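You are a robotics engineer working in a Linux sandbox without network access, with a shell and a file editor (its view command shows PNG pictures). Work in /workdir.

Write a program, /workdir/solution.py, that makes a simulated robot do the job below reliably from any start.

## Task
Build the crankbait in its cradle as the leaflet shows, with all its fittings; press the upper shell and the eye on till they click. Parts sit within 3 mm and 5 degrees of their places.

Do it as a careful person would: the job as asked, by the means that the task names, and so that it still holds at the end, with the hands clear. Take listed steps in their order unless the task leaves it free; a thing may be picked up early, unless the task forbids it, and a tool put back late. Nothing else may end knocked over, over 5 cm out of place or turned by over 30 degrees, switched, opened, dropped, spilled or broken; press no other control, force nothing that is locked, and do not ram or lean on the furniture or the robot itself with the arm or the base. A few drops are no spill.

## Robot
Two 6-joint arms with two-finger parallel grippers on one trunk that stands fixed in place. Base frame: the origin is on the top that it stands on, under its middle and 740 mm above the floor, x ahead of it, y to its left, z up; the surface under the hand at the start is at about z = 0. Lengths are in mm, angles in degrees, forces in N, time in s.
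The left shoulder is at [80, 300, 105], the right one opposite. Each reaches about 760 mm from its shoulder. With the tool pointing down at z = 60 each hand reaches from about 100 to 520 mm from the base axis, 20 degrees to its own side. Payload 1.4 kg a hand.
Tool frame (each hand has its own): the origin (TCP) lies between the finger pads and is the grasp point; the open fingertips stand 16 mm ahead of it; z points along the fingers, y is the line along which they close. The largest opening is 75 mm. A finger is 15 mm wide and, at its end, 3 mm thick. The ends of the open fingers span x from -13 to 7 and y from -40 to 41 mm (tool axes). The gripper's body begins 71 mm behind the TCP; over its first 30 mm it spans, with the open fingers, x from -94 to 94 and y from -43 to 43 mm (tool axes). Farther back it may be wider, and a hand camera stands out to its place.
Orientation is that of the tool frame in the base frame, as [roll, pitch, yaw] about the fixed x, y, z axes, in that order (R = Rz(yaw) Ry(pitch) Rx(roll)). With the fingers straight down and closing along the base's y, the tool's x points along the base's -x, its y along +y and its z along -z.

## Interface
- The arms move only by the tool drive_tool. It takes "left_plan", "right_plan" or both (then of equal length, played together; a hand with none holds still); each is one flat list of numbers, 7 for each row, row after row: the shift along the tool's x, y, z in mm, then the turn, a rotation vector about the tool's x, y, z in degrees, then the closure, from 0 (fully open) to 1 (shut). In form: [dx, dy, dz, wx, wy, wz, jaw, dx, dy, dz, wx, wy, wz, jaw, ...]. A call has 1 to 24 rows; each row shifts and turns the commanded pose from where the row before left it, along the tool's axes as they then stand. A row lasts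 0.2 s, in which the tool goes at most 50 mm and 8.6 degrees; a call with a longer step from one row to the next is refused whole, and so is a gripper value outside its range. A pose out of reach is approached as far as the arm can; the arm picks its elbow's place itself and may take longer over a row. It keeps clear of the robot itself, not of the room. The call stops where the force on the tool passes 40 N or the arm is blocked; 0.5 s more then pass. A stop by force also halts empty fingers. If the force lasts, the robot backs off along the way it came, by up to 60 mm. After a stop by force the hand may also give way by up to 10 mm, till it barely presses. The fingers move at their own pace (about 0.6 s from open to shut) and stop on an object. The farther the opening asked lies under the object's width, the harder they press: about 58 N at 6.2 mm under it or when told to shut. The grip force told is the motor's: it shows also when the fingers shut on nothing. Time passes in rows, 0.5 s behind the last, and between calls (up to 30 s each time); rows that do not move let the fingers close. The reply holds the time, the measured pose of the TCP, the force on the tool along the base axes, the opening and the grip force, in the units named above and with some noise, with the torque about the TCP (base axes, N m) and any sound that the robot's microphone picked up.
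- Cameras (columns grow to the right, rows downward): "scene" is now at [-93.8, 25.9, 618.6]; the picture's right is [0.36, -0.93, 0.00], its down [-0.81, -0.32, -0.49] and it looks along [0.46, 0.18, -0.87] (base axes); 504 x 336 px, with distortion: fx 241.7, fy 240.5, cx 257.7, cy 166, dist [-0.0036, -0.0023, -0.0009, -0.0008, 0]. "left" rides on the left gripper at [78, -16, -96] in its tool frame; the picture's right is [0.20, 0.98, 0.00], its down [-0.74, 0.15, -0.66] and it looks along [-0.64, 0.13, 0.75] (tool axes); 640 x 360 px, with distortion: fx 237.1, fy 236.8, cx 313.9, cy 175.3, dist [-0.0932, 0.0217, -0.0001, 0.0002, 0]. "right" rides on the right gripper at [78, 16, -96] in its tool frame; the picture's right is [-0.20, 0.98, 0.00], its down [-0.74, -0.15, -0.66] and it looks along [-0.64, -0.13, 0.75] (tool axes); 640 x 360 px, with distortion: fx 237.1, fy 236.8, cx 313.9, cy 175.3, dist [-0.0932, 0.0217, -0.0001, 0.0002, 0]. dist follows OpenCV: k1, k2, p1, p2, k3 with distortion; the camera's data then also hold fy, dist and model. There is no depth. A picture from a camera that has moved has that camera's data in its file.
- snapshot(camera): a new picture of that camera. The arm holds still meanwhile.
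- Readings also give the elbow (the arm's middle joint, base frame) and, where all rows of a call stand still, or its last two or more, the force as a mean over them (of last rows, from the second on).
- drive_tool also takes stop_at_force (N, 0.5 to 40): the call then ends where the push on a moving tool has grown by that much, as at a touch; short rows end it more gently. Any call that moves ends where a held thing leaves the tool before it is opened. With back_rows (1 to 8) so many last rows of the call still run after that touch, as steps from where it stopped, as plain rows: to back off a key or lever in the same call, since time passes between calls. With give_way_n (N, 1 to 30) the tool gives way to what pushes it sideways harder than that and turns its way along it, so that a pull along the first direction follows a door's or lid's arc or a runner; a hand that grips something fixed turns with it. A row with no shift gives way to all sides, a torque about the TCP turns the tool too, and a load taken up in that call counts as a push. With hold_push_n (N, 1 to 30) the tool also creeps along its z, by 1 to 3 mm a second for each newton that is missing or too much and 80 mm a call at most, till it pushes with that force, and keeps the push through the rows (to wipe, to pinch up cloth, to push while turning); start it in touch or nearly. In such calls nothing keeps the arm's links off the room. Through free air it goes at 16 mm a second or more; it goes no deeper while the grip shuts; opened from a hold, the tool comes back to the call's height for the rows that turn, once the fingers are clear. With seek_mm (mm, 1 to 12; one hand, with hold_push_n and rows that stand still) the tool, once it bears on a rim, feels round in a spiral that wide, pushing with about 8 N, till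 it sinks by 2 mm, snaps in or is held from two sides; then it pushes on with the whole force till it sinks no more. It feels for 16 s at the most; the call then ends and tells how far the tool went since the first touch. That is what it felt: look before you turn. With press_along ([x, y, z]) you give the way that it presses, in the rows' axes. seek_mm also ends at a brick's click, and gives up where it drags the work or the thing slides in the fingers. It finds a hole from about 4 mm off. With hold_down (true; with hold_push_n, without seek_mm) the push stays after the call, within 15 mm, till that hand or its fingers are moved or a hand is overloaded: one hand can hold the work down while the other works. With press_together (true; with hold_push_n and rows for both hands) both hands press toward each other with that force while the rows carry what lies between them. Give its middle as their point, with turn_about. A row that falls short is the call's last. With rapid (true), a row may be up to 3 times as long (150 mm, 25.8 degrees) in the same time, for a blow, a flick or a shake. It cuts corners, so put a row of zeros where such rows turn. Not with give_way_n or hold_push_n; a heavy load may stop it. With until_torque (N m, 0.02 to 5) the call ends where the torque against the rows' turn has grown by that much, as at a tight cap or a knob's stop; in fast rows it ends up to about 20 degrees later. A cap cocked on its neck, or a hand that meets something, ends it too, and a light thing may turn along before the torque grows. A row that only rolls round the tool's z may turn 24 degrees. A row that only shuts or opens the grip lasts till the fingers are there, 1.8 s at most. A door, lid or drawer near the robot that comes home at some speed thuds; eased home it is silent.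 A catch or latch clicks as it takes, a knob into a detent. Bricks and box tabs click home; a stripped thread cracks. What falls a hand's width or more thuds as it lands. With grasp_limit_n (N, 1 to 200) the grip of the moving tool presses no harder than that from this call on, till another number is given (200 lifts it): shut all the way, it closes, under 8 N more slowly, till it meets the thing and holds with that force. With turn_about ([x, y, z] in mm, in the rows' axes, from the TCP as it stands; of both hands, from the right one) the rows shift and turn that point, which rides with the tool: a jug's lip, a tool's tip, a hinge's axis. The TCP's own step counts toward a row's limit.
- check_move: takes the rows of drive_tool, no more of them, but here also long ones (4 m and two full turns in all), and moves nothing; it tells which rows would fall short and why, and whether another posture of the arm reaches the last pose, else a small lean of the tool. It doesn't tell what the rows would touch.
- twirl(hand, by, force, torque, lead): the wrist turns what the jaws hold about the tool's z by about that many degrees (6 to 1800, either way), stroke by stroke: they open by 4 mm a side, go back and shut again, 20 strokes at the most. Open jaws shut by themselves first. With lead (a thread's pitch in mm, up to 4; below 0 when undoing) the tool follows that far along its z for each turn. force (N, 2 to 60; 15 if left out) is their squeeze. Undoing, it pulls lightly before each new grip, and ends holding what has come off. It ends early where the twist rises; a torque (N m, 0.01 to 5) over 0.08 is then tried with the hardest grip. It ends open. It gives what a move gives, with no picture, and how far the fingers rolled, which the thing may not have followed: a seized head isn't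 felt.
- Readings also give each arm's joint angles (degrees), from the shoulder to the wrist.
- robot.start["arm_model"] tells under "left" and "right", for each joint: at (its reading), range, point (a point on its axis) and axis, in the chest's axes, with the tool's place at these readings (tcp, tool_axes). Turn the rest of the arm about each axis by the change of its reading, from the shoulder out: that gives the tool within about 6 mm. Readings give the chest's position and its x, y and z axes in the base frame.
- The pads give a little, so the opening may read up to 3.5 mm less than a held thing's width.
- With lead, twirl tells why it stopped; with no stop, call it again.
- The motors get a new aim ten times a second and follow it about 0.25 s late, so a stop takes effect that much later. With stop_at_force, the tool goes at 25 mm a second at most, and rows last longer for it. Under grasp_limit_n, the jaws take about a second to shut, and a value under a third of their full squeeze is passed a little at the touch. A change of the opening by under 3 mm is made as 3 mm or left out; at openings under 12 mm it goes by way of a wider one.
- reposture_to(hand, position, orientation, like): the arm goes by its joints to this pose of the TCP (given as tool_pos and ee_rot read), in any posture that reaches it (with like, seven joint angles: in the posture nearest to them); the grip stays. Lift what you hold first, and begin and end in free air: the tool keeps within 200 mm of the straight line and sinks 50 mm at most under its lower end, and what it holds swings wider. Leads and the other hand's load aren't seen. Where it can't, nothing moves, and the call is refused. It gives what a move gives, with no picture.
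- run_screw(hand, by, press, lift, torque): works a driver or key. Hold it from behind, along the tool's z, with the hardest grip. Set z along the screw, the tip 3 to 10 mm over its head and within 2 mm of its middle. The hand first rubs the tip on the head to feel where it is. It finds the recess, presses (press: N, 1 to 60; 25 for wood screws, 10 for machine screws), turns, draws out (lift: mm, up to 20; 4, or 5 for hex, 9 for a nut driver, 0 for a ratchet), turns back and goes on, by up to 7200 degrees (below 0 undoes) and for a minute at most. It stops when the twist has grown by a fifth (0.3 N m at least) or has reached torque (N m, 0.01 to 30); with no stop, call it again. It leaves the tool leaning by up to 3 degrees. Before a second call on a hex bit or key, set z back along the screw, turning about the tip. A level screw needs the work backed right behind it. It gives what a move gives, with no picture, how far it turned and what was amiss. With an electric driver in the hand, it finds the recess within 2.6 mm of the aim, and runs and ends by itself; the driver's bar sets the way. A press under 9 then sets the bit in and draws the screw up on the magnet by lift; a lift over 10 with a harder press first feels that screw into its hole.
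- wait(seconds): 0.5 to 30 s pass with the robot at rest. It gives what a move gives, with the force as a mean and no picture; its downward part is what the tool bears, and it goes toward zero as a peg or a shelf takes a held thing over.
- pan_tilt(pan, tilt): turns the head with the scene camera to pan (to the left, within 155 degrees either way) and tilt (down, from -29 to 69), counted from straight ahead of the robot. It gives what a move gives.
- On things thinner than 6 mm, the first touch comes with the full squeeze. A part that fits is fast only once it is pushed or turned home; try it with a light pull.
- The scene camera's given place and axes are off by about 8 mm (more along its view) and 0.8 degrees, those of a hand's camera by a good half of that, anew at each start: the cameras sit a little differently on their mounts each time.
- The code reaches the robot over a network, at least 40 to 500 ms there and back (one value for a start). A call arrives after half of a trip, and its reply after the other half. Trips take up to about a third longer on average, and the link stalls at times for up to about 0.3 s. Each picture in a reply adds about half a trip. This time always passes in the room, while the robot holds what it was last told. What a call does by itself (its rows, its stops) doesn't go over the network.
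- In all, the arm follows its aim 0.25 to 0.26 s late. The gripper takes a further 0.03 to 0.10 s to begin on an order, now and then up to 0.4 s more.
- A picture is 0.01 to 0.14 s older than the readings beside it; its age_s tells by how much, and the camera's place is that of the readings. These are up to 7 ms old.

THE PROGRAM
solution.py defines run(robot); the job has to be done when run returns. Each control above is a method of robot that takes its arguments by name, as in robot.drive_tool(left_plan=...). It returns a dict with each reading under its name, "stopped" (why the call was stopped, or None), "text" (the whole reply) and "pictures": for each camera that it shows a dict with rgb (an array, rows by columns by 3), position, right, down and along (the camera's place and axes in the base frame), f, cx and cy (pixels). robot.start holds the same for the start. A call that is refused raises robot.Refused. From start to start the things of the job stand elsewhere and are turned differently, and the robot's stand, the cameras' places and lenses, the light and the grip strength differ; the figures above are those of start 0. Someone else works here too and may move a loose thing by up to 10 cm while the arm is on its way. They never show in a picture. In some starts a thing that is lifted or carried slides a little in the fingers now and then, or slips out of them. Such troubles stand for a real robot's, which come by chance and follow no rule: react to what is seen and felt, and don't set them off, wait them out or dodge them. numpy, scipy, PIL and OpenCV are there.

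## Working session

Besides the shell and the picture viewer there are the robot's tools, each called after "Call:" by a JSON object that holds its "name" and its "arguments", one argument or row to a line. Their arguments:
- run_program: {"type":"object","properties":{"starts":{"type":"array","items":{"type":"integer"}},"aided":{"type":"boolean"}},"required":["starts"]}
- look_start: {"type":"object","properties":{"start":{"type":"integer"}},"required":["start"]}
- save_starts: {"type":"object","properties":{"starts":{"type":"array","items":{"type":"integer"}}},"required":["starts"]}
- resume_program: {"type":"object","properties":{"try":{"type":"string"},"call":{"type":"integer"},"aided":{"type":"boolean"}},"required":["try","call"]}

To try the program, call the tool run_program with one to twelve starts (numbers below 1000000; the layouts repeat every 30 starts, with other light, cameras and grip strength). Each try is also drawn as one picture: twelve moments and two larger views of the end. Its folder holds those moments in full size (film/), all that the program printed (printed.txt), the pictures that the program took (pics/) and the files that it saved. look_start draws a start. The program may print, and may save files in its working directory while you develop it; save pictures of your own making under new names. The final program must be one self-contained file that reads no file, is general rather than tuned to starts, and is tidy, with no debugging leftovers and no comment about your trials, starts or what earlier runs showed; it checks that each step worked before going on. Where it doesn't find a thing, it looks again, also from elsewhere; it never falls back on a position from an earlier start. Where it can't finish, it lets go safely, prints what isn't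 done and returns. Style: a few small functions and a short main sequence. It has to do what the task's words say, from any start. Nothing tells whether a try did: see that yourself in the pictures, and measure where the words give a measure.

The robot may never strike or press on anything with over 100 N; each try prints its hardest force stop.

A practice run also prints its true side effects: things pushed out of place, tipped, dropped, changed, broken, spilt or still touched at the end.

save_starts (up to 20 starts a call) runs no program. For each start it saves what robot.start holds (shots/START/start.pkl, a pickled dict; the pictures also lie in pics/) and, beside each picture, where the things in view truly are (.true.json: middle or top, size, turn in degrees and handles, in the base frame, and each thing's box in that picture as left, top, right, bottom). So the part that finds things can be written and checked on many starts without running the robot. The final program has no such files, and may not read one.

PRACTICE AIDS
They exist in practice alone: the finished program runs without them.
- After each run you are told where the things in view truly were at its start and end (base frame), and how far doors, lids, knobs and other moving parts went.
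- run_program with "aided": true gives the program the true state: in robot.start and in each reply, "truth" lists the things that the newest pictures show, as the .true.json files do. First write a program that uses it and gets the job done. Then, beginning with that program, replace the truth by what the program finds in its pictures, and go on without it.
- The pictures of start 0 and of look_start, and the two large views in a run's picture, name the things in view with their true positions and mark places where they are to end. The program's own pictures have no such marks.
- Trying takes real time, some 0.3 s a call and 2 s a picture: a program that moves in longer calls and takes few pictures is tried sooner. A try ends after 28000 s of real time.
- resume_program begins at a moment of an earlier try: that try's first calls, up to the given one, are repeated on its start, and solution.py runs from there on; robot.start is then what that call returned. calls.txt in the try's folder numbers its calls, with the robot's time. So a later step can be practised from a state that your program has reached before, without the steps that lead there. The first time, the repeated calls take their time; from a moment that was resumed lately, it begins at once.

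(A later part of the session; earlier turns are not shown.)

```bash
cd /workdir && cat src/f_parts.py src/g_bench.py src/h_plan.py
```

```text
# ---------------------------------------------------------------- the parts and the ways to hold them

PAD = np.array([(7, -30), (7, 16), (-4.5, 16), (-47, -30)])


class Grip:
    """A tool pose in a part's frame, and the part's width between the pads."""

    def __init__(self, T, width, cost=0.):
        self.T, self.width, self.cost = T, width, cost


def pinch(x, y, z, low, yaw, lean):
    """The tool pose with the pads on a point and the fingertips no lower than low."""
    corners = moved(hand(0, 0, 0, 0, lean), np.insert(PAD, 1, 0, axis=1))
    lowest = corners[:, 2].argmin()
    height = corners[:, 2] - corners[lowest, 2]
    near = np.interp(z - low, height[lowest::-1], corners[lowest::-1, 0])
    far = np.interp(z - low, height[lowest:], corners[lowest:, 0])
    return at(x, y, low, yaw) @ hand(-min((near + far) / 2, near + 8), 0, -corners[lowest, 2], 0, lean)


def pinches(width, yaws, *holds):
    """Grips at every lean for each hold (x, y, z, low, cost)."""
    return [Grip(pinch(*hold, yaw, lean), width, cost) for *hold, cost in holds for yaw in yaws
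            for lean in range(-30, 41, 10)]


def shell_grips(z, *depths):
    return [grip for x in (-15, -30, 0, -45, 18)
            for grip in pinches(2 * half_width(x) + 1, (0, 180), *[(x, 0, z, low, cost + abs(x + 15) / 10)
                                                                   for low, cost in depths])]


def slug_grips(width):
    return [Grip(hand(0, 0, z, 0, lean) @ at(-1.25, 0, -13.5), width, cost)
            for z, cost in [(15, 0), (17.5, 1)] for lean in range(-65, 66, 5)]


class Thing:
    """Something on the table. Its pose T, once known, may ride on an arm, a mark or another thing."""

    def __init__(self, name, shape):
        self.name, self.shape, self.anchor, self.offset, self.seen = name, shape, None, None, False
        self.slug, self.shell = shape in (WEIGHT, RATTLE), shape in (LOWER, UPPER)
        self.round, self.small = self.slug or shape is EYE, np.ptp(shape.corners[:, 0]) < 100

    @property
    def known(self):
        return self.offset is not None

    @property
    def middle(self):
        return moved(self.T, self.shape.middle)

    @property
    def T(self):
        return self.offset if self.anchor is None else self.anchor.T @ self.offset

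    def forget(self):
        self.anchor = self.offset = None

    def put(self, T, anchor=None):
        self.anchor, self.offset = anchor, T if anchor is None else inv(anchor.T) @ T


class Part(Thing):
    """A thing that goes to a seat on its host; it starts to engage at a depth over that seat."""

    def __init__(self, name, shape, host, seat, depth, grips, on_board=None):
        super().__init__(name, shape)
        self.host, self.seat, self.depth, self.grips, self.on_board = host, seat, depth, grips, on_board
        self.foot, self.placed, self.flat, self.held = shape.corners[:, 2].min(), False, False, None
        self.rise = 3 if self.slug else 2 if shape is EYE else 0
        self.spots = [(0, 0), (-45, 0), (50, 0)] if shape is UPPER else [(0, 0)] if shape is EYE else []

    @property
    def goal(self):
        return self.host.T @ self.seat

    def twins(self, T):
        """The poses that look the same as this one."""
        turns = [turn(z=yaw) for yaw in range(0, 360, 15)] if self.round else [at()]
        flips = [at(), at(z=20) @ turn(x=180)] if self.slug else [at()]
        return np.array([T @ flip @ spin for flip in flips for spin in turns])


def leaflet(cradle):
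    """The parts in the order in which they go in."""
    lower = Part('lower shell', LOWER, cradle, at(z=24), 8, shell_grips(-3, (-8.5, 0), (-5, 3)))
    upper = Part('upper shell', UPPER, lower, at(), 10, shell_grips(6, (1.8, 0), (4.5, 3)))
    slugs = [Part(f'{name} {k % 2 + 1}', shape, lower, at(x, y, -10), 10, slug_grips(2 * radius - 1.2))
             for k, ((x, y, radius), (name, shape)) in
             enumerate(zip(POCKETS, 2 * [('weight', WEIGHT)] + 2 * [('rattle', RATTLE)]))]
    by_ring = pinches(12.2, (90, -90), (0, -18.5, 1.5, -2.5, 0), (0, -20, 1.5, -2.5, 1), (0, -18.5, 1.5, -.8, 1))
    hangers = [Part(f'hanger {k + 1}', HANGER, lower, at(x, y, -3), 3, by_ring, at(-66 + 50 * k, -52, 22.3))
               for k, (x, y) in enumerate(RECESSES)]
    by_blade = pinches(44, (0, 180), (52, 0, 1.5, -2.5, 0), (52, 0, 1.5, -.8, 1))
    return [lower, *slugs, *hangers,
            Part('lip', LIP, lower, SLIT @ at(.5), 11, pinches(2.8, (0, 180), (29, 0, 4, -4, 0)), at(-75, 6, 26)),
            Part('fin', FIN, lower, at(65, 0, -3), 3, by_blade, at(21, -60, 22)),
            upper,
            Part('eye', EYE, upper, at(*SOCKET, 10), 4, pinches(12, [0], (0, 0, 5.5, 2.8, 0)), at(45, 10, 18))]


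# ---------------------------------------------------------------- what is known of the table

CORNER, CELLS = np.array([-150, -750]), np.array([900, 1600])


def cells(points):
    k = np.clip((points[..., :2] - CORNER + .5).astype(int), 0, CELLS - 1)
    return k[..., 0], k[..., 1]


def grown(image, radius):
    return cv2.dilate(image, cv2.getStructuringElement(cv2.MORPH_ELLIPSE, (2 * radius + 1,) * 2))


def heap(heights, solid):
    """Raises a height map to the top of a convex solid."""
    faces = np.unique(ConvexHull(solid).equations.round(5), axis=0)
    (x0, y0, _), (x1, y1, _) = np.floor(solid.min(0)), np.ceil(solid.max(0))
    grid = np.mgrid[x0:x1 + 1, y0:y1 + 1].reshape(2, -1).T
    meet = (.5 - grid @ faces[:, :2].T - faces[:, 3]) / (faces[:, 2] + 1e-7)
    top, bottom = meet[:, faces[:, 2] >= 0].min(1), meet[:, faces[:, 2] < 0].max(1)
    k = cells(grid[top > bottom])
    heights[k] = np.maximum(heights[k], top[top > bottom] - .5)


class Bench:
    """The arms, and the things on the table as far as they are known."""

    def __init__(self, robot):
        self.robot, self.errors = robot, Errors()
        self.arms = [Arm(robot, side, self.errors) for side in ('left', 'right')]
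        self.cradle, self.board = Thing('cradle', CRADLE), Thing('board', BOARD)
        self.parts = leaflet(self.cradle)
        self.things = [self.cradle, self.board, *self.parts]
        self.clutter = self.boards = self.table = None

    def known(self):
        return [thing for thing in self.things if thing.known]

    def solid(self, things=None, but=None):
        """A height map of these things, or of all that are known to lie on the table."""
        heights = np.full(CELLS, -1, np.float32)
        for thing in self.things if things is None else things:
            if thing.known and thing is not but and thing.anchor not in self.arms:
                for solid in thing.shape.solids + thing.shape.supports:
                    heap(heights, moved(thing.T, solid))
        return heights

    def ground(self, but=None):
        """Two height maps: what a hand must not touch, and what it had better keep off."""
        heights = self.solid(but=but)
        return grown(heights, 1), np.maximum(grown(heights, 5) + 3, self.clutter)

    def floor(self, part):
        """A height map of what a part may lie on."""
        heights = self.solid([self.cradle, self.board, self.parts[0]], part)
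        return np.maximum(heights, 12 * self.boards.repeat(2, 0).repeat(2, 1))

    def mark(self, thing, T):
        """Makes a level thing a landmark."""
        thing.anchor, thing.offset = Mark(self.errors, T), at(z=T[2, 3])

    def stage(self, picture, arm):
        """Tells a picture where its camera truly stood, and what may hide things in it."""
        picture.camera = arm.T @ arm.mount
        picture.screens = [(shape(a.opening), a.T, margin) for a in self.arms if not a.parked or a is arm
                           for shape, margin in [(fingers, 1), (palm, 3)]]
        picture.screens += [(thing.shape, thing.T, -1 if thing.shape in (LOWER, UPPER) else .5) for thing in self.known()]

    def sight(self, arm, picture, thing):
        """Learns from how a landmark shows; false if it does not show."""
        self.errors.cov[thing.anchor.slots, thing.anchor.slots] += (.05, .05, .02) if thing in self.parts else .005
        if norm(thing.T[:3, 3] - picture.eye) > 520 or len(picture.edges(thing.shape, thing.T)[0]) < 70:
            return False
        loose = spread(10, 10, 10, 4, 4, 4)
        found = locate(picture, thing.shape, [thing.T], loose, 6)
        if found.score < .6:
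            found = locate(picture, thing.shape, [thing.T @ turn(z=yaw) for yaw in range(-8, 9, 2)], loose, 36)
        if found.score < .55 or found.count < 60:
            return False
        shown = inv(found.T) @ picture.camera
        return self.errors.learn(lambda: unstep(shown @ inv(arm.T @ arm.mount) @ thing.T),
                                 3 * found.cov + spread(.1, .1, .1, .1, .1, .05))

    def look(self, arm):
        """Takes a picture with a hand's camera and sets the arm's errors by the landmarks in it."""
        picture = arm.snapshot()
        for thing in self.things:
            if isinstance(thing.anchor, Mark):
                self.stage(picture, arm)
                thing.seen = self.sight(arm, picture, thing)
        self.stage(picture, arm)
        return picture


# ---------------------------------------------------------------- planning

GAP, HOVER = 6, 36
PARKED = np.array([-20, -45, 115, 80, 90, 0])


def hand_cloud():
    """Points on the hand with its fingers shut, and the way that each goes as they open."""
    finger = [(x, y, z) for z in (16, 13, 10, 6, 2, -3, -9, -16, -23, -30, -38)
              for x in np.linspace(7, np.interp(z, [-46, -30, -9, 16], [-70, -47, -27, -4.5]), 5)
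              for y in np.linspace(0, GAP + np.interp(z, [-46, -30, -9, 16], [30, 16.2, 7.7, 2.8]), 3)]
    body = [*itertools.product(np.linspace(-90, 7, 9), np.linspace(-52, 52, 9), [-46]),
            *itertools.product((62, 78, 94), (-32, 0, 32), (-80, -112)),
            *np.vstack([level(circle(-44, 0, 42, 8), z) for z in (-100, -150, -200)])]
    return (np.vstack([finger, np.multiply(finger, (1, -1, 1)), body]),
            np.repeat([(0, .5, 0), (0, -.5, 0), (0, 0, 0)], [len(finger), len(finger), len(body)], axis=0))


HAND, SPREAD = hand_cloud()


def sunk(maps, tools, clouds):
    """How deep the points that ride on each tool pose lie under each height map."""
    points = clouds @ tools[:, :3, :3].swapaxes(1, 2) + tools[:, None, :3, 3]
    k = cells(points)
    return [(heights[k] - points[..., 2]).max(1) for heights in maps]


def effort(arm, tools, widths, ground, hover=HOVER):
    """How awkward each tool pose is; infinite where it cannot be had."""
    shape, widths = tools.shape[:-2], np.broadcast_to(widths, tools.shape[:-2]).ravel()
    tools = tools.reshape(-1, 4, 4)
    cost = np.full(len(tools), np.inf)
    likely = np.nonzero((arm.links.solve(tools, rounds=0)[1] > -8) & (tools[:, 2, 2] < -.5))[0]
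    for k in np.array_split(likely, len(likely) // 1000 + 1):
        room = np.minimum(arm.solve(tools[k], 2)[1] - 2.5, arm.solve(at(z=hover) @ tools[k], 2)[1])
        hard, soft = sunk(ground, tools[k], HAND + widths[k, None, None] * SPREAD)
        steep = np.maximum(-tools[k, 2, :3] @ unit(np.array([-78, 0, 112])), .2)
        cost[k] = np.where((room > 0) & (hard < .1), np.minimum(1 / steep ** 2 - 1, 7) + 4 * (1 + tools[k, 2, 2])
                           + np.maximum(8 - room, 0) / 3 + np.maximum(soft, 0) / 4, np.inf)
    return cost.reshape(shape)


def free_stops(part, ground):
    """Poses for a part on the bare mat (spot, yaw), and how tight a place each is."""
    room = cv2.distanceTransform((ground[1] < 3).astype(np.uint8), cv2.DIST_L2, 5)
    spots = np.mgrid[130:460:30, -330:460:30].reshape(2, -1).T
    spots = spots[np.argsort(norm(spots - (200, 0), axis=1))]
    stops = np.array([at(*spot, -part.foot) for spot in spots])[:, None] @ [turn(z=yaw) for yaw in range(0, 360, 15)]
    corners = np.vstack(part.shape.solids)
    body = np.vstack([corners, (corners + corners.mean(0)) / 2])
    room = room[cells(body @ stops[..., :3, :3].swapaxes(-1, -2) + stops[..., None, :3, 3])].min(-1)
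    good = np.nonzero(room.max(1) > 12)[0][:36]
    return stops[good], np.where(room > 8, np.maximum(30 - room, 0) / 4, np.inf)[good]


def route(bench, part, aside=False):
    """A part's next move, to its seat or to a stop on the mat: arm, grip, pose to take, pose to leave, is it the seat."""
    ground, holder = bench.ground(part), part.anchor if part.anchor in bench.arms else None
    grips = part.grips + ([Grip(inv(part.offset), holder.opening)] if holder else [])
    G, widths, extra = (np.array([getattr(grip, key) for grip in grips]) for key in ('T', 'width', 'cost'))

    def table(poses, wanted):
        cost = np.full(poses.shape[:-2] + wanted.shape, np.inf)
        for a, (arm, k) in enumerate(zip(bench.arms, wanted)):
            cost[..., a, k] = effort(arm, poses[..., None, :, :] @ G[k], widths[k], ground) + extra[k] / 2
        return cost

    every = np.ones((2, len(grips)), bool)
    starts, ends = part.twins(part.T), part.twins(at(z=part.rise) @ part.goal)
    take, give = table(starts, every & (not holder)), table(ends, every)
    if holder:
        take[0, bench.arms.index(holder), -1] = 0
    total = take.min(0) + give + 1000 * aside
    seats, bother = len(ends), 20 if part.shape is LIP else 7 if part.slug else 12
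    if total.min() > bother + 2:
        stops, tight = free_stops(part, ground)
        onward = (table(stops, np.isfinite(give.min(0))) + give.min(0)).min((2, 3))
        onward = onward.min(1, keepdims=True) if part.round else onward
        onward = np.minimum(onward, 40 + norm(stops[..., :3, 3] - part.goal[:3, 3], axis=-1) / 20) + tight
        for tilt in (0, -8, 8, -16, 16) if part.slug and abs(part.T[2, 2]) < .8 or part.slug and holder else (0,):
            leave = at(z=abs(tilt) / 9) @ stops @ turn(y=tilt)
            cost = take.min(0) + table(at(z=2) @ leave, np.isfinite(take.min(0))) + onward[..., None, None]
            total = np.concatenate([total, cost.reshape(-1, *every.shape) + bother + (tilt / 10) ** 2])
            ends = np.concatenate([ends, leave.reshape(-1, 4, 4)])
    if not np.isfinite(total.min()):
        raise Trouble(f'no hand can move the {part.name}')
    end, a, g = np.unravel_index(total.argmin(), total.shape)
    return bench.arms[a], grips[g], starts[take[:, a, g].argmin()], ends[end], end < seats


def swing(bench, arm, goal):
    """Takes an arm to joint angles, over what stands on the table."""
    cloud = HAND + arm.opening * SPREAD
    if arm.load:
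        cloud = np.vstack([cloud, *(moved(arm.load.offset, solid) for solid in arm.load.shape.solids)])
    start, ground = arm.aim + arm.trim, bench.ground()[1:]
    s = np.linspace(0, 1, 41)[:, None]
    bump, options = np.minimum(1, 6 * np.minimum(s, 1 - s)), []
    for lift in (0, 3, 6, 10, 15, 22, 30, 40):
        path = start + (goal - start) * (np.clip(1.25 * s - .125, 0, 1) if lift else s) - bump * [0, lift, 0, 0, 0, 0]
        path[:, 1] = np.maximum(path[:, 1], min(-50, start[1], goal[1]))
        poses = arm.pose(path)
        away = np.minimum(*(norm(poses[:, :2, 3] - end[:2, 3], axis=1) for end in poses[[0, -1]]))
        depth = sunk(ground, poses, cloud)[0] + np.minimum(8 + away / 2, 30)
        cramp = np.maximum(-arm.links.room(path, poses), 0).sum()
        options.append((np.maximum(depth, 0).sum() + 100 * cramp + lift, lift, path, poses))
    _, _, path, poses = min(options, key=lambda option: option[:2])
    hops = np.array([unstep(inv(a) @ b) for a, b in zip(poses, poses[1:])])
    rows = np.r_[0, np.cumsum(np.maximum(norm(hops[:, :3], axis=1) / 38, norm(hops[:, 3:], axis=1) / 7.5) + 1e-6)]
    marks = np.linspace(0, rows[-1], int(rows[-1]) + 2)[1:]
    if not arm.play(np.array([np.interp(marks, rows, angles) for angles in path.T]).T):
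        raise Trouble(f'the {arm.side} arm was stopped on its way')


def park(bench, arm):
    if not arm.parked:
        swing(bench, arm, PARKED)
        arm.parked = True


def travel(bench, arm, T):
    """Takes a hand to a pose in free air, with the other one out of the way."""
    park(bench, bench.arms[arm is bench.arms[0]])
    swing(bench, arm, arm.solve(T)[0])


def view(bench, point, distance, arms=None, shun=None):
    """Looks at a point from about a distance, if told so from another side than that of an earlier eye."""
    ground, options = [heights + 25 for heights in bench.ground()], []
    turned = np.array([hand(0, 0, 0, yaw, lean) for yaw in range(0, 360, 15) for lean in range(-30, 56, 5)])
    for arm, farther, aside in itertools.product(arms or bench.arms, (1, .85, 1.25), (0, -.55, .55)):
        cameras, tools = turned @ arm.mount, turned.copy()
        rays = cameras[:, :3, :3] @ unit(np.array([aside, -.35, 1]))
        tools[:, :3, 3] = point - farther * distance * rays - cameras[:, :3, 3]
        cost = effort(arm, tools, 75, ground, 0) + 3 * arm.parked + 8 * abs(farther - 1) + 3 * abs(aside)
        cost += abs(arm.links.solve(tools, rounds=0)[0] - arm.q).max(1) / 100 + 6 * (1 + rays[:, 2])
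        if shun is not None:
            cost += 12 * np.maximum(0, 1 - norm(rays - unit(point - shun), axis=1) / .6)
        options.append((cost.min(), arm, tools[cost.argmin()]))
    cost, arm, T = min(options, key=lambda option: option[0])
    if not np.isfinite(cost):
        raise Trouble('no hand camera can look there')
    travel(bench, arm, T)
    return bench.look(arm)
```

```bash
cd /workdir && cat src/i_find.py src/j_skills.py src/z_main.py
```

```text
# ---------------------------------------------------------------- finding the things

GRID = np.stack(np.mgrid[-150:750:2, -750:850:2], -1)
WORK = ((GRID > (110, -560)) & (GRID < (570, 620))).all(-1)


def from_above(picture):
    """The hues that a picture shows at the boards' height, over the grid; NaN where it shows none."""
    if picture.above is None:
        hue, points = picture.hue.copy(), np.dstack([GRID, np.full(WORK.shape, 12)])
        for shape, T, _ in picture.screens[:2]:
            for solid in shape.solids:
                cv2.fillConvexPoly(hue, cv2.convexHull(picture.pixels(moved(T, solid)).astype(np.int32)), (np.nan,) * 2)
        hue[[0, -1]] = hue[:, [0, -1]] = np.nan
        picture.above = sample(hue, picture.pixels(points))
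        picture.above[norm(points - picture.eye, axis=2) > 560] = np.nan
    return picture.above


def depth_in(mask):
    return 2 * cv2.distanceTransform(mask.astype(np.uint8), cv2.DIST_L2, 5)


def chart(bench, pictures):
    """Maps the clutter: all that is neither mat nor known rises steeply, and a wall may stand where the mat ends."""
    hues = np.array([from_above(picture) for picture in pictures]).reshape(-1, *GRID.shape)
    mat, wood = within(hues, MAT).any(0), within(hues, WOOD).any(0)
    known = grown(bench.solid()[::2, ::2], 6) > 0
    heights = np.minimum(3 * depth_in(~(mat | wood | known)), 300)
    unseen = np.isnan(hues[..., 0]).all(0)
    heights[unseen] = np.minimum(heights, np.maximum(70, 2 * (GRID[..., 0] - 420)))[unseen]
    bench.boards = grown(depth_in(wood & ~mat), 1) > 3
    end = GRID[0, mat.sum(0) > 60, 1].min(initial=-450)
    heights = np.maximum(heights, 10 * (end + 105 - GRID[..., 1]))
    heights = np.maximum(heights, 18 * (bench.boards & (bench.solid([bench.board])[::2, ::2] < 0)))
    bench.clutter = heights.astype(np.float32).repeat(2, 0).repeat(2, 1)


def sharp(picture):
    return np.isfinite(from_above(picture)[..., 0]) & (norm(GRID - picture.eye[:2], axis=2) < 270)


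def survey(bench, zone, pictures=()):
    """Looks from above at every spot of a zone that the pictures lack, and gives the new ones as they come."""
    unseen = zone & ~np.any([sharp(picture) for picture in pictures], axis=0)
    for arm in sorted(bench.arms, key=lambda arm: arm.parked):
        while (gaps := depth_in(unseen) * (GRID[..., 1] * arm.links.points[0, 1] > -5000)).max() > 14:
            point = GRID[np.unravel_index(gaps.argmax(), gaps.shape)]
            unseen &= norm(GRID - point, axis=2) > 40
            with contextlib.suppress(Trouble):
                picture = view(bench, np.r_[point, 0], 300, [arm])
                unseen &= ~sharp(picture)
                yield picture


def stencils(shape, yaw):
    """Two filters that average over a shape's outline from above, and over a band around it."""
    solids = [moved(turn(z=yaw), solid - shape.middle)[:, 1::-1] / 2 for solid in shape.solids + shape.supports]
    half = int(abs(np.vstack(solids)).max()) + 9
    inside = np.zeros((2 * half + 1,) * 2, np.float32)
    for solid in solids:
        cv2.fillConvexPoly(inside, cv2.convexHull((solid + half + .5).astype(np.int32)), 1)
    around = grown(inside, 8) - grown(inside, 4)
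    return inside / inside.sum(), around / around.sum()


def clues(bench, thing, pictures):
    """Where the pictures show a patch of a thing's colour and size on bare ground: points and yaws, best first."""
    others = [other for other in bench.parts if other is not thing and not (other.placed and other.shell)]
    allowed = WORK & (grown(bench.solid(others)[::2, ::2], 2) < 0)
    cradle = (bench.solid([bench.cradle], thing)[::2, ::2] > 0) & (thing.shape.colour is not GREY)
    like, bare, total = np.zeros((3, *WORK.shape), np.float32)
    for picture in pictures:
        hue = from_above(picture)
        weight = np.isfinite(hue[..., 0]) / (((GRID - picture.eye[:2]) ** 2).sum(2) / 200 ** 2 + 1) ** 2
        patch = within(hue, thing.shape.colour)
        like += weight * patch
        bare += weight * ((within(hue, MAT) | within(hue, WOOD) | cradle) & ~patch)
        total += weight
    like, bare = like / (total + .01), (bare + .005) / (total + .01)
    yaws = [0] if thing.round else range(0, 180, 15)
    answers = np.array([cv2.filter2D(like, -1, inside) * cv2.filter2D(bare, -1, around) ** (4 if thing.small else 2)
                        for yaw in yaws for inside, around in [stencils(thing.shape, yaw)]])
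    best = cv2.GaussianBlur(answers.max(0), (0, 0), 1)
    peaks = np.argwhere((best > .03) & (best == cv2.dilate(best, np.ones((9 if thing.small else 41,) * 2))) & allowed)
    return [(np.r_[GRID[i, j], 12], yaws[answers[:, i, j].argmax()]) for i, j in sorted(peaks, key=lambda k: -best[tuple(k)])]


def stances(thing, yaw):
    """The ways in which a thing may lie at about a yaw."""
    if thing.round:
        return [at(), *(turn(z=yaw) @ turn(y=90) for yaw in range(0, 180, 30))]
    tilts = [(0, 0), (14, 0), (-14, 0), (0, 7), (0, -7)] if thing.shell else [(0, 0), (90, 0)][:1 + (thing.shape is LIP)]
    return [turn(z=yaw + quarter + off) @ turn(*tilt) for quarter in range(0, 360, 90 if thing.shape is BOARD else 180)
            for off in (-6, 0, 6) for tilt in tilts]


def lying(thing, stance, floor, eye, point):
    """A thing's pose when it lies in a stance on the floor, behind a point as seen from an eye."""
    T = stance @ at(*-thing.shape.middle)
    rise = -moved(T, thing.shape.corners)[:, 2].min()
    for z in np.arange(26., -1, -2):
        middle = eye + (point - eye) * (z + rise - eye[2]) / (point[2] - eye[2])
        if floor[cells(middle)] > z - 1.5:
            break
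    return at(*middle) @ T


def match(bench, thing, pictures, point, yaw):
    """The best fit of a thing about a point, in the pictures that show it best."""
    floor = bench.floor(thing) if isinstance(thing, Part) else np.zeros(CELLS)
    outline = moved(at(*point, yaw), 1.2 * (thing.shape.corners - thing.shape.middle))
    pictures = sorted(pictures, key=lambda picture: -picture.shows(outline).mean() ** 3 / norm(point - picture.eye))
    sigmas = (8, 8, 1.5, 3, 3, 12) if thing.small else (15, 15, 10, 8, 8, 8)
    return best(locate(picture, thing.shape, [lying(thing, stance, floor, picture.eye, point) for stance in stances(thing, yaw)],
                       sigmas, 10 if thing.small else 16) for picture in pictures[:2])


def spot(bench, thing, pictures, tries=2):
    """The best fit of a thing anywhere in the pictures."""
    return best(match(bench, thing, pictures, *clue) for clue in clues(bench, thing, pictures)[:tries])


def examine(bench, part):
    """Fixes a part's pose from two sides; false if it is not in sight there."""
    eye, cov = None, None
    for _ in range(4):
        picture = view(bench, part.middle, 150 if part.small else 210, shun=eye)
        eye = picture.eye
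        if cov is None:
            found = locate(picture, part.shape, [part.T], (5, 5, 5, 6, 6, 8), 16)
            if found.score < (.55 if part.anchor is part.host else .85):
                found = best([found, match(bench, part, [picture], part.middle, yaw_of(part.T))])
            if found.score < .55:
                found = best([found, spot(bench, part, [picture])])
        else:
            found = locate(picture, part.shape, [part.T], cov + spread(.7, .7, .7, .5, .5, .5), 12)
        if found.score > SURE:
            part.put(found.T, part.anchor)
            if cov is not None:
                return True
        cov = 2 * found.cov if found.score > SURE else None
    return False


def candidates(bench, part):
    """Poses in which to look for a part: the one it had, then those that a new survey shows."""
    if part.known:
        yield part.T
    part.forget()
    pictures = list(survey(bench, WORK))
    for clue in clues(bench, part, pictures)[:4]:
        yield match(bench, part, pictures, *clue).T


def find(bench, part):
    """Makes sure where a part lies, and how."""
    for T in candidates(bench, part):
        part.put(T, part.anchor or bench.table)
        if examine(bench, part):
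            return level_off(bench, part)
    part.forget()
    raise Trouble(f'the {part.name} is not to be found')


def level_off(bench, part):
    """If a part seems to rest flat on something, takes that to be exactly so."""
    T, middle, floor = part.T, part.middle, bench.floor(part)
    axis = T[:3, abs(T[2, :3]).argmax()]
    askew = np.degrees(np.cross(axis * np.sign(axis[2]), UP))
    T = at(*middle) @ turn(*askew) @ at(*-middle) @ T
    foot = moved(T, part.shape.corners)[:, 2].min()
    under = np.r_[0, np.maximum(floor[cells(middle + level(circle(0, 0, 4, 8), 0))] - .3, 0).round()]
    rest = under[abs(under - foot).argmin()]
    part.flat = norm(askew) < (9 if part.round else 3) and abs(rest - foot) < 3.5 and not part.shell
    if part.flat:
        part.put(at(z=rest - foot) @ T, part.anchor)


def landmark(bench, thing, pictures):
    """Looks for the cradle or the board in the pictures, and marks it if a closer look bears it out."""
    for clue in clues(bench, thing, pictures)[:2]:
        found = match(bench, thing, pictures, *clue)
        if found.score > .6:
            picture = view(bench, moved(found.T, thing.shape.middle), 250)
            found = spot(bench, thing, [picture])
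            if found.score > .75 and (thing is bench.cradle or locate(picture, RINGS, [found.T], [1] * 6, 1).score > .6):
                bench.mark(thing, at(*found.T[:2, 3], 0, yaw_of(found.T)))
                bench.stage(picture, picture.arm)
                return bench.sight(picture.arm, picture, thing)
    return False


def find_cradle(bench):
    bench.cradle.forget()
    middle = WORK & (abs(GRID[..., 1]) < 200) & (abs(GRID[..., 0] - 330) < 80)
    for picture in itertools.chain(survey(bench, middle), survey(bench, WORK)):
        if landmark(bench, bench.cradle, [picture]):
            return
    raise Trouble('the cradle is not to be found')


def take_stock(bench):
    """Learns the arms' errors at the cradle, then where everything lies."""
    chart(bench, [])
    find_cradle(bench)
    bench.table, pictures = bench.cradle.anchor, []
    for arm in sorted(bench.arms, key=lambda arm: arm.parked):
        for distance in (300, 220, 170):
            pictures.append(view(bench, bench.cradle.middle, distance, [arm], pictures[-1].eye if pictures else None))
    for picture in survey(bench, WORK, pictures):
        pictures.append(picture)
        chart(bench, pictures)
    if landmark(bench, bench.board, pictures):
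        for part in bench.parts:
            if part.on_board is not None:
                part.anchor, part.offset, part.flat = bench.board.anchor, part.on_board, True
    for picture in pictures:
        picture.camera, picture.above = picture.arm.pose(picture.q) @ picture.arm.mount, None
    for part in sorted(bench.parts, key=lambda part: part.small):
        if not part.known and (found := spot(bench, part, pictures, 1)).T is not None:
            part.put(found.T, bench.table)
    chart(bench, pictures)


# ---------------------------------------------------------------- handling the parts

def calibrate(arm):
    """Finds where a camera truly sits on its hand, from how the fingers show."""
    views, T = [], inv(arm.mount)
    for opening in (75, 50, 25):
        arm.set_jaws(opening)
        picture = arm.snapshot()
        picture.camera = at()
        views.append((picture, fingers(arm.opening)))
    cov = spread(4, 4, 4, .4, .4, .4)
    arm.mount = inv(fit(views, best(locate(*view, [T], cov, 14) for view in views).T, cov, prior=T).T)


def refit(bench, arm, part, reach):
    """Fits a lying part anew from where the hand is."""
    sigmas = (reach / 4, reach / 4, *((.1, .1, .1) if part.flat else (3, 3, 3)), reach / 3)
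    found = locate(bench.look(arm), part.shape, [part.T], sigmas, reach)
    if found.score < SURE:
        raise Trouble(f'the {part.name} is not where it was')
    part.put(found.T, part.anchor)


def in_hand(offset, *sigmas):
    """A spread along the tool's axes and about the pads, told in the axes of what they hold."""
    pads = at(1, 0, 11)
    J = np.array([unstep(inv(offset) @ pads @ step(d) @ inv(pads) @ offset) for d in .01 * np.eye(6)]).T / .01
    return J @ spread(*sigmas) @ J.T


def track(bench, arm):
    """Sees how a part sits in the fingers; a slip becomes its new seat there."""
    part, picture = arm.load, bench.look(arm)
    found = locate(picture, part.shape, [arm.T @ part.held, part.T], in_hand(part.held, .4, .5, .4, 1, 4, 2), 4)
    if found.score < .7:
        pivots = [arm.T @ at(z=11) @ turn(y=angle) @ at(z=-11) @ part.offset for angle in range(-24, 25, 8)]
        slipped = locate(picture, part.shape, pivots, in_hand(part.offset, 3, .7, 3, 2, 6, 4), 14)
        if slipped.score > max(found.score + .15, SURE):
            found, part.held = slipped, inv(arm.T) @ slipped.T
    if found.score > SURE - .1:
        part.put(found.T, arm)
    return picture


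def release(bench, arm):
    """Opens the fingers a little and lifts them clear."""
    part, arm.load = arm.load, None
    if part:
        part.put(part.T, bench.table)
    arm.set_jaws(arm.opening + 2 * GAP)
    rise(arm)


def rise(arm):
    for height in (HOVER, HOVER / 2, HOVER / 4):
        if arm.solve(at(z=height) @ arm.T)[1] > -1:
            return arm.move(at(z=height) @ arm.T, 8)


def pick(bench, part):
    arm, grip, pose, _, _ = route(bench, part)
    part.put(pose, part.anchor)
    arm.set_jaws(grip.width + 2 * GAP)
    travel(bench, arm, at(z=HOVER) @ part.T @ grip.T)
    refit(bench, arm, part, 20)
    arm.settle(at(z=18) @ part.T @ grip.T)
    refit(bench, arm, part, 8)
    arm.move(part.T @ grip.T, 5)
    arm.set_jaws(0, 40)
    if not .4 * grip.width < arm.opening or abs(arm.opening - grip.width + 1.5) > (7 if part.shell else 3):
        release(bench, arm)
        raise Trouble(f'the fingers missed the {part.name}')
    bench.look(arm)
    part.held = step(unstep(inv(arm.T) @ part.T @ grip.T) * [1, 0, 1, 0, 1, 0]) @ inv(grip.T)
    part.anchor, part.offset, part.flat, arm.load, arm.gripping = arm, part.held, False, part, arm.opening
    track(bench, arm)
    rise(arm)


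def engaged(part, goal, eye):
    """Whether a held part has gone into its seat. If it stands on the rim, that tells how far off it is from the eye."""
    miss, ray = (part.T - goal)[:3, 3], unit(part.T[:3, 3] - eye)
    likely = miss - ray * (miss[:2] @ ray[:2]) / (ray[:2] @ ray[:2] + .15)
    if likely[2] < part.depth - 1.6 and norm(likely[:2]) < 2:
        return True
    part.put(at(*ray * np.clip(.7 * (part.depth - miss[2]) / ray[2], -2, 2)) @ part.T, part.anchor)
    part.held = part.offset
    return False


def insert(bench, arm, part, end):
    """Brings a held part over its seat and works it in; false if it will not go."""
    aim = inv(part.host.T) @ at(z=-part.rise) @ end

    def over(z):
        return at(z=z) @ part.host.T @ aim @ inv(part.offset)

    travel(bench, arm, over(HOVER))
    track(bench, arm)
    if not (bench.cradle.seen or bench.parts[0].seen):
        return False
    for _ in range(5):
        for _ in range(2):
            arm.settle(over(part.depth + 4))
            track(bench, arm)
            if norm((over(0) - arm.T)[:2, 3]) < .8:
                break
        arm.move(over(part.depth), 2)
        arm.settle(over(max(part.depth - 5, part.rise - 1.5)), free=False)
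        if engaged(part, part.host.T @ aim, track(bench, arm).eye):
            break
        arm.move(at(z=6) @ arm.T, 3)
    else:
        return False
    if part.depth > 5:
        arm.settle(over(part.rise - 1.5), free=False)
        track(bench, arm)
    release(bench, arm)
    part.put(part.host.T @ aim, part.host)
    return True


def set_down(bench, arm, part, end):
    aim = inv(bench.table.T) @ end

    def over(z):
        return at(z=z) @ bench.table.T @ aim @ inv(part.offset)

    travel(bench, arm, over(HOVER / 2))
    track(bench, arm)
    arm.settle(over(4))
    track(bench, arm)
    arm.settle(over(-1.5), free=False)
    release(bench, arm)


def place(bench, part):
    """Takes a held part to its seat, or to the mat where that cannot be done with this grip."""
    arm, _, _, end, seat = route(bench, part)
    if seat and not insert(bench, arm, part, end):
        rise(arm)
        (arm, _, _, end, _), seat = route(bench, part, aside=True), False
    if not seat:
        set_down(bench, arm, part, end)


def seated(part, lift=0):
    """Whether a part lies in its seat, or at most so much over it."""
    miss = moved(inv(part.goal), part.middle) - part.shape.middle
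    turned = inv(part.goal) @ part.T
    askew = min(tilt_of(turned), 180 - tilt_of(turned) if part.slug else 180)
    return norm(miss[:2]) < 2 and -2 < miss[2] < 1.6 + lift and askew < (8 if part.round else 4) and (part.round or abs(yaw_of(turned)) < 4)


def press(bench, part, spot):
    """Pushes on a spot of a part with the shut fingers; true if it clicks."""
    x, y, z = moved(part.goal, [*spot, part.shape.corners[:, 2].max()])
    tools = np.array([pinch(x, y, z, z, yaw, lean) for yaw in range(0, 360, 15) for lean in range(-30, 41, 5)])
    ground = bench.ground()
    costs = np.array([effort(arm, at(z=6) @ tools, -2 * GAP, ground) + 10 * (1 + tools[:, 2, 2]) + arm.parked for arm in bench.arms])
    a, k = np.unravel_index(costs.argmin(), costs.shape)
    if not np.isfinite(costs[a, k]):
        raise Trouble(f'no hand can press the {part.name}')
    arm, aim = bench.arms[a], inv(part.goal) @ tools[k]
    arm.set_jaws(0, 30)
    travel(bench, arm, at(z=HOVER) @ part.goal @ aim)
    bench.look(arm)
    arm.settle(at(z=10) @ part.goal @ aim)
    bench.look(arm)
    arm.move(at(z=2) @ part.goal @ aim, 3)
    clicks = arm.clicks
    for force in (10, 20, 30):
        arm.play([arm.aim + arm.trim] * 10, hold_push_n=force, press_along=(-arm.T[2, :3]).tolist())
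        if arm.clicks > clicks:
            break
    rise(arm)
    return arm.clicks > clicks


# ---------------------------------------------------------------- the job

def recover(bench):
    """After trouble: gives up a part that has left the fingers, and lifts the hands clear."""
    for arm in bench.arms:
        if arm.load and arm.opening < arm.gripping / 2:
            part, arm.load = arm.load, None
            part.put(at(z=12 - part.middle[2]) @ part.T, bench.table)
        if not arm.parked and arm.T[2, 3] < 90:
            rise(arm)


def advance(bench, part):
    """Brings a part one step nearer to its seat; true once it is there."""
    if part.anchor not in bench.arms:
        if not (part.flat and part.anchor is bench.board.anchor):
            find(bench, part)
        if seated(part, 6 if part.spots else 0):
            return not part.spots or any(press(bench, part, spot) for spot in part.spots)
        pick(bench, part)
    place(bench, part)
    return False


def install(bench, part):
    for _ in range(12):
        try:
            if advance(bench, part):
                break
        except Trouble as trouble:
            print(f'{trouble}; trying again')
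            part.flat = False
            recover(bench)
    else:
        raise Trouble(f'the {part.name} would not go in')
    part.placed = True
    if part.shell:
        bench.mark(part, at(*part.T[:2, 3], part.goal[2, 3], yaw_of(part.T)))
    else:
        part.put(part.goal, part.host)


def run(robot):
    bench = Bench(robot)
    try:
        for arm in bench.arms:
            calibrate(arm)
        take_stock(bench)
        for part in bench.parts:
            install(bench, part)
    except Trouble as trouble:
        print(f'Stopped: {trouble}. Not done:', ', '.join(part.name for part in bench.parts if not part.placed))
    for arm in bench.arms:
        park(bench, arm)
```

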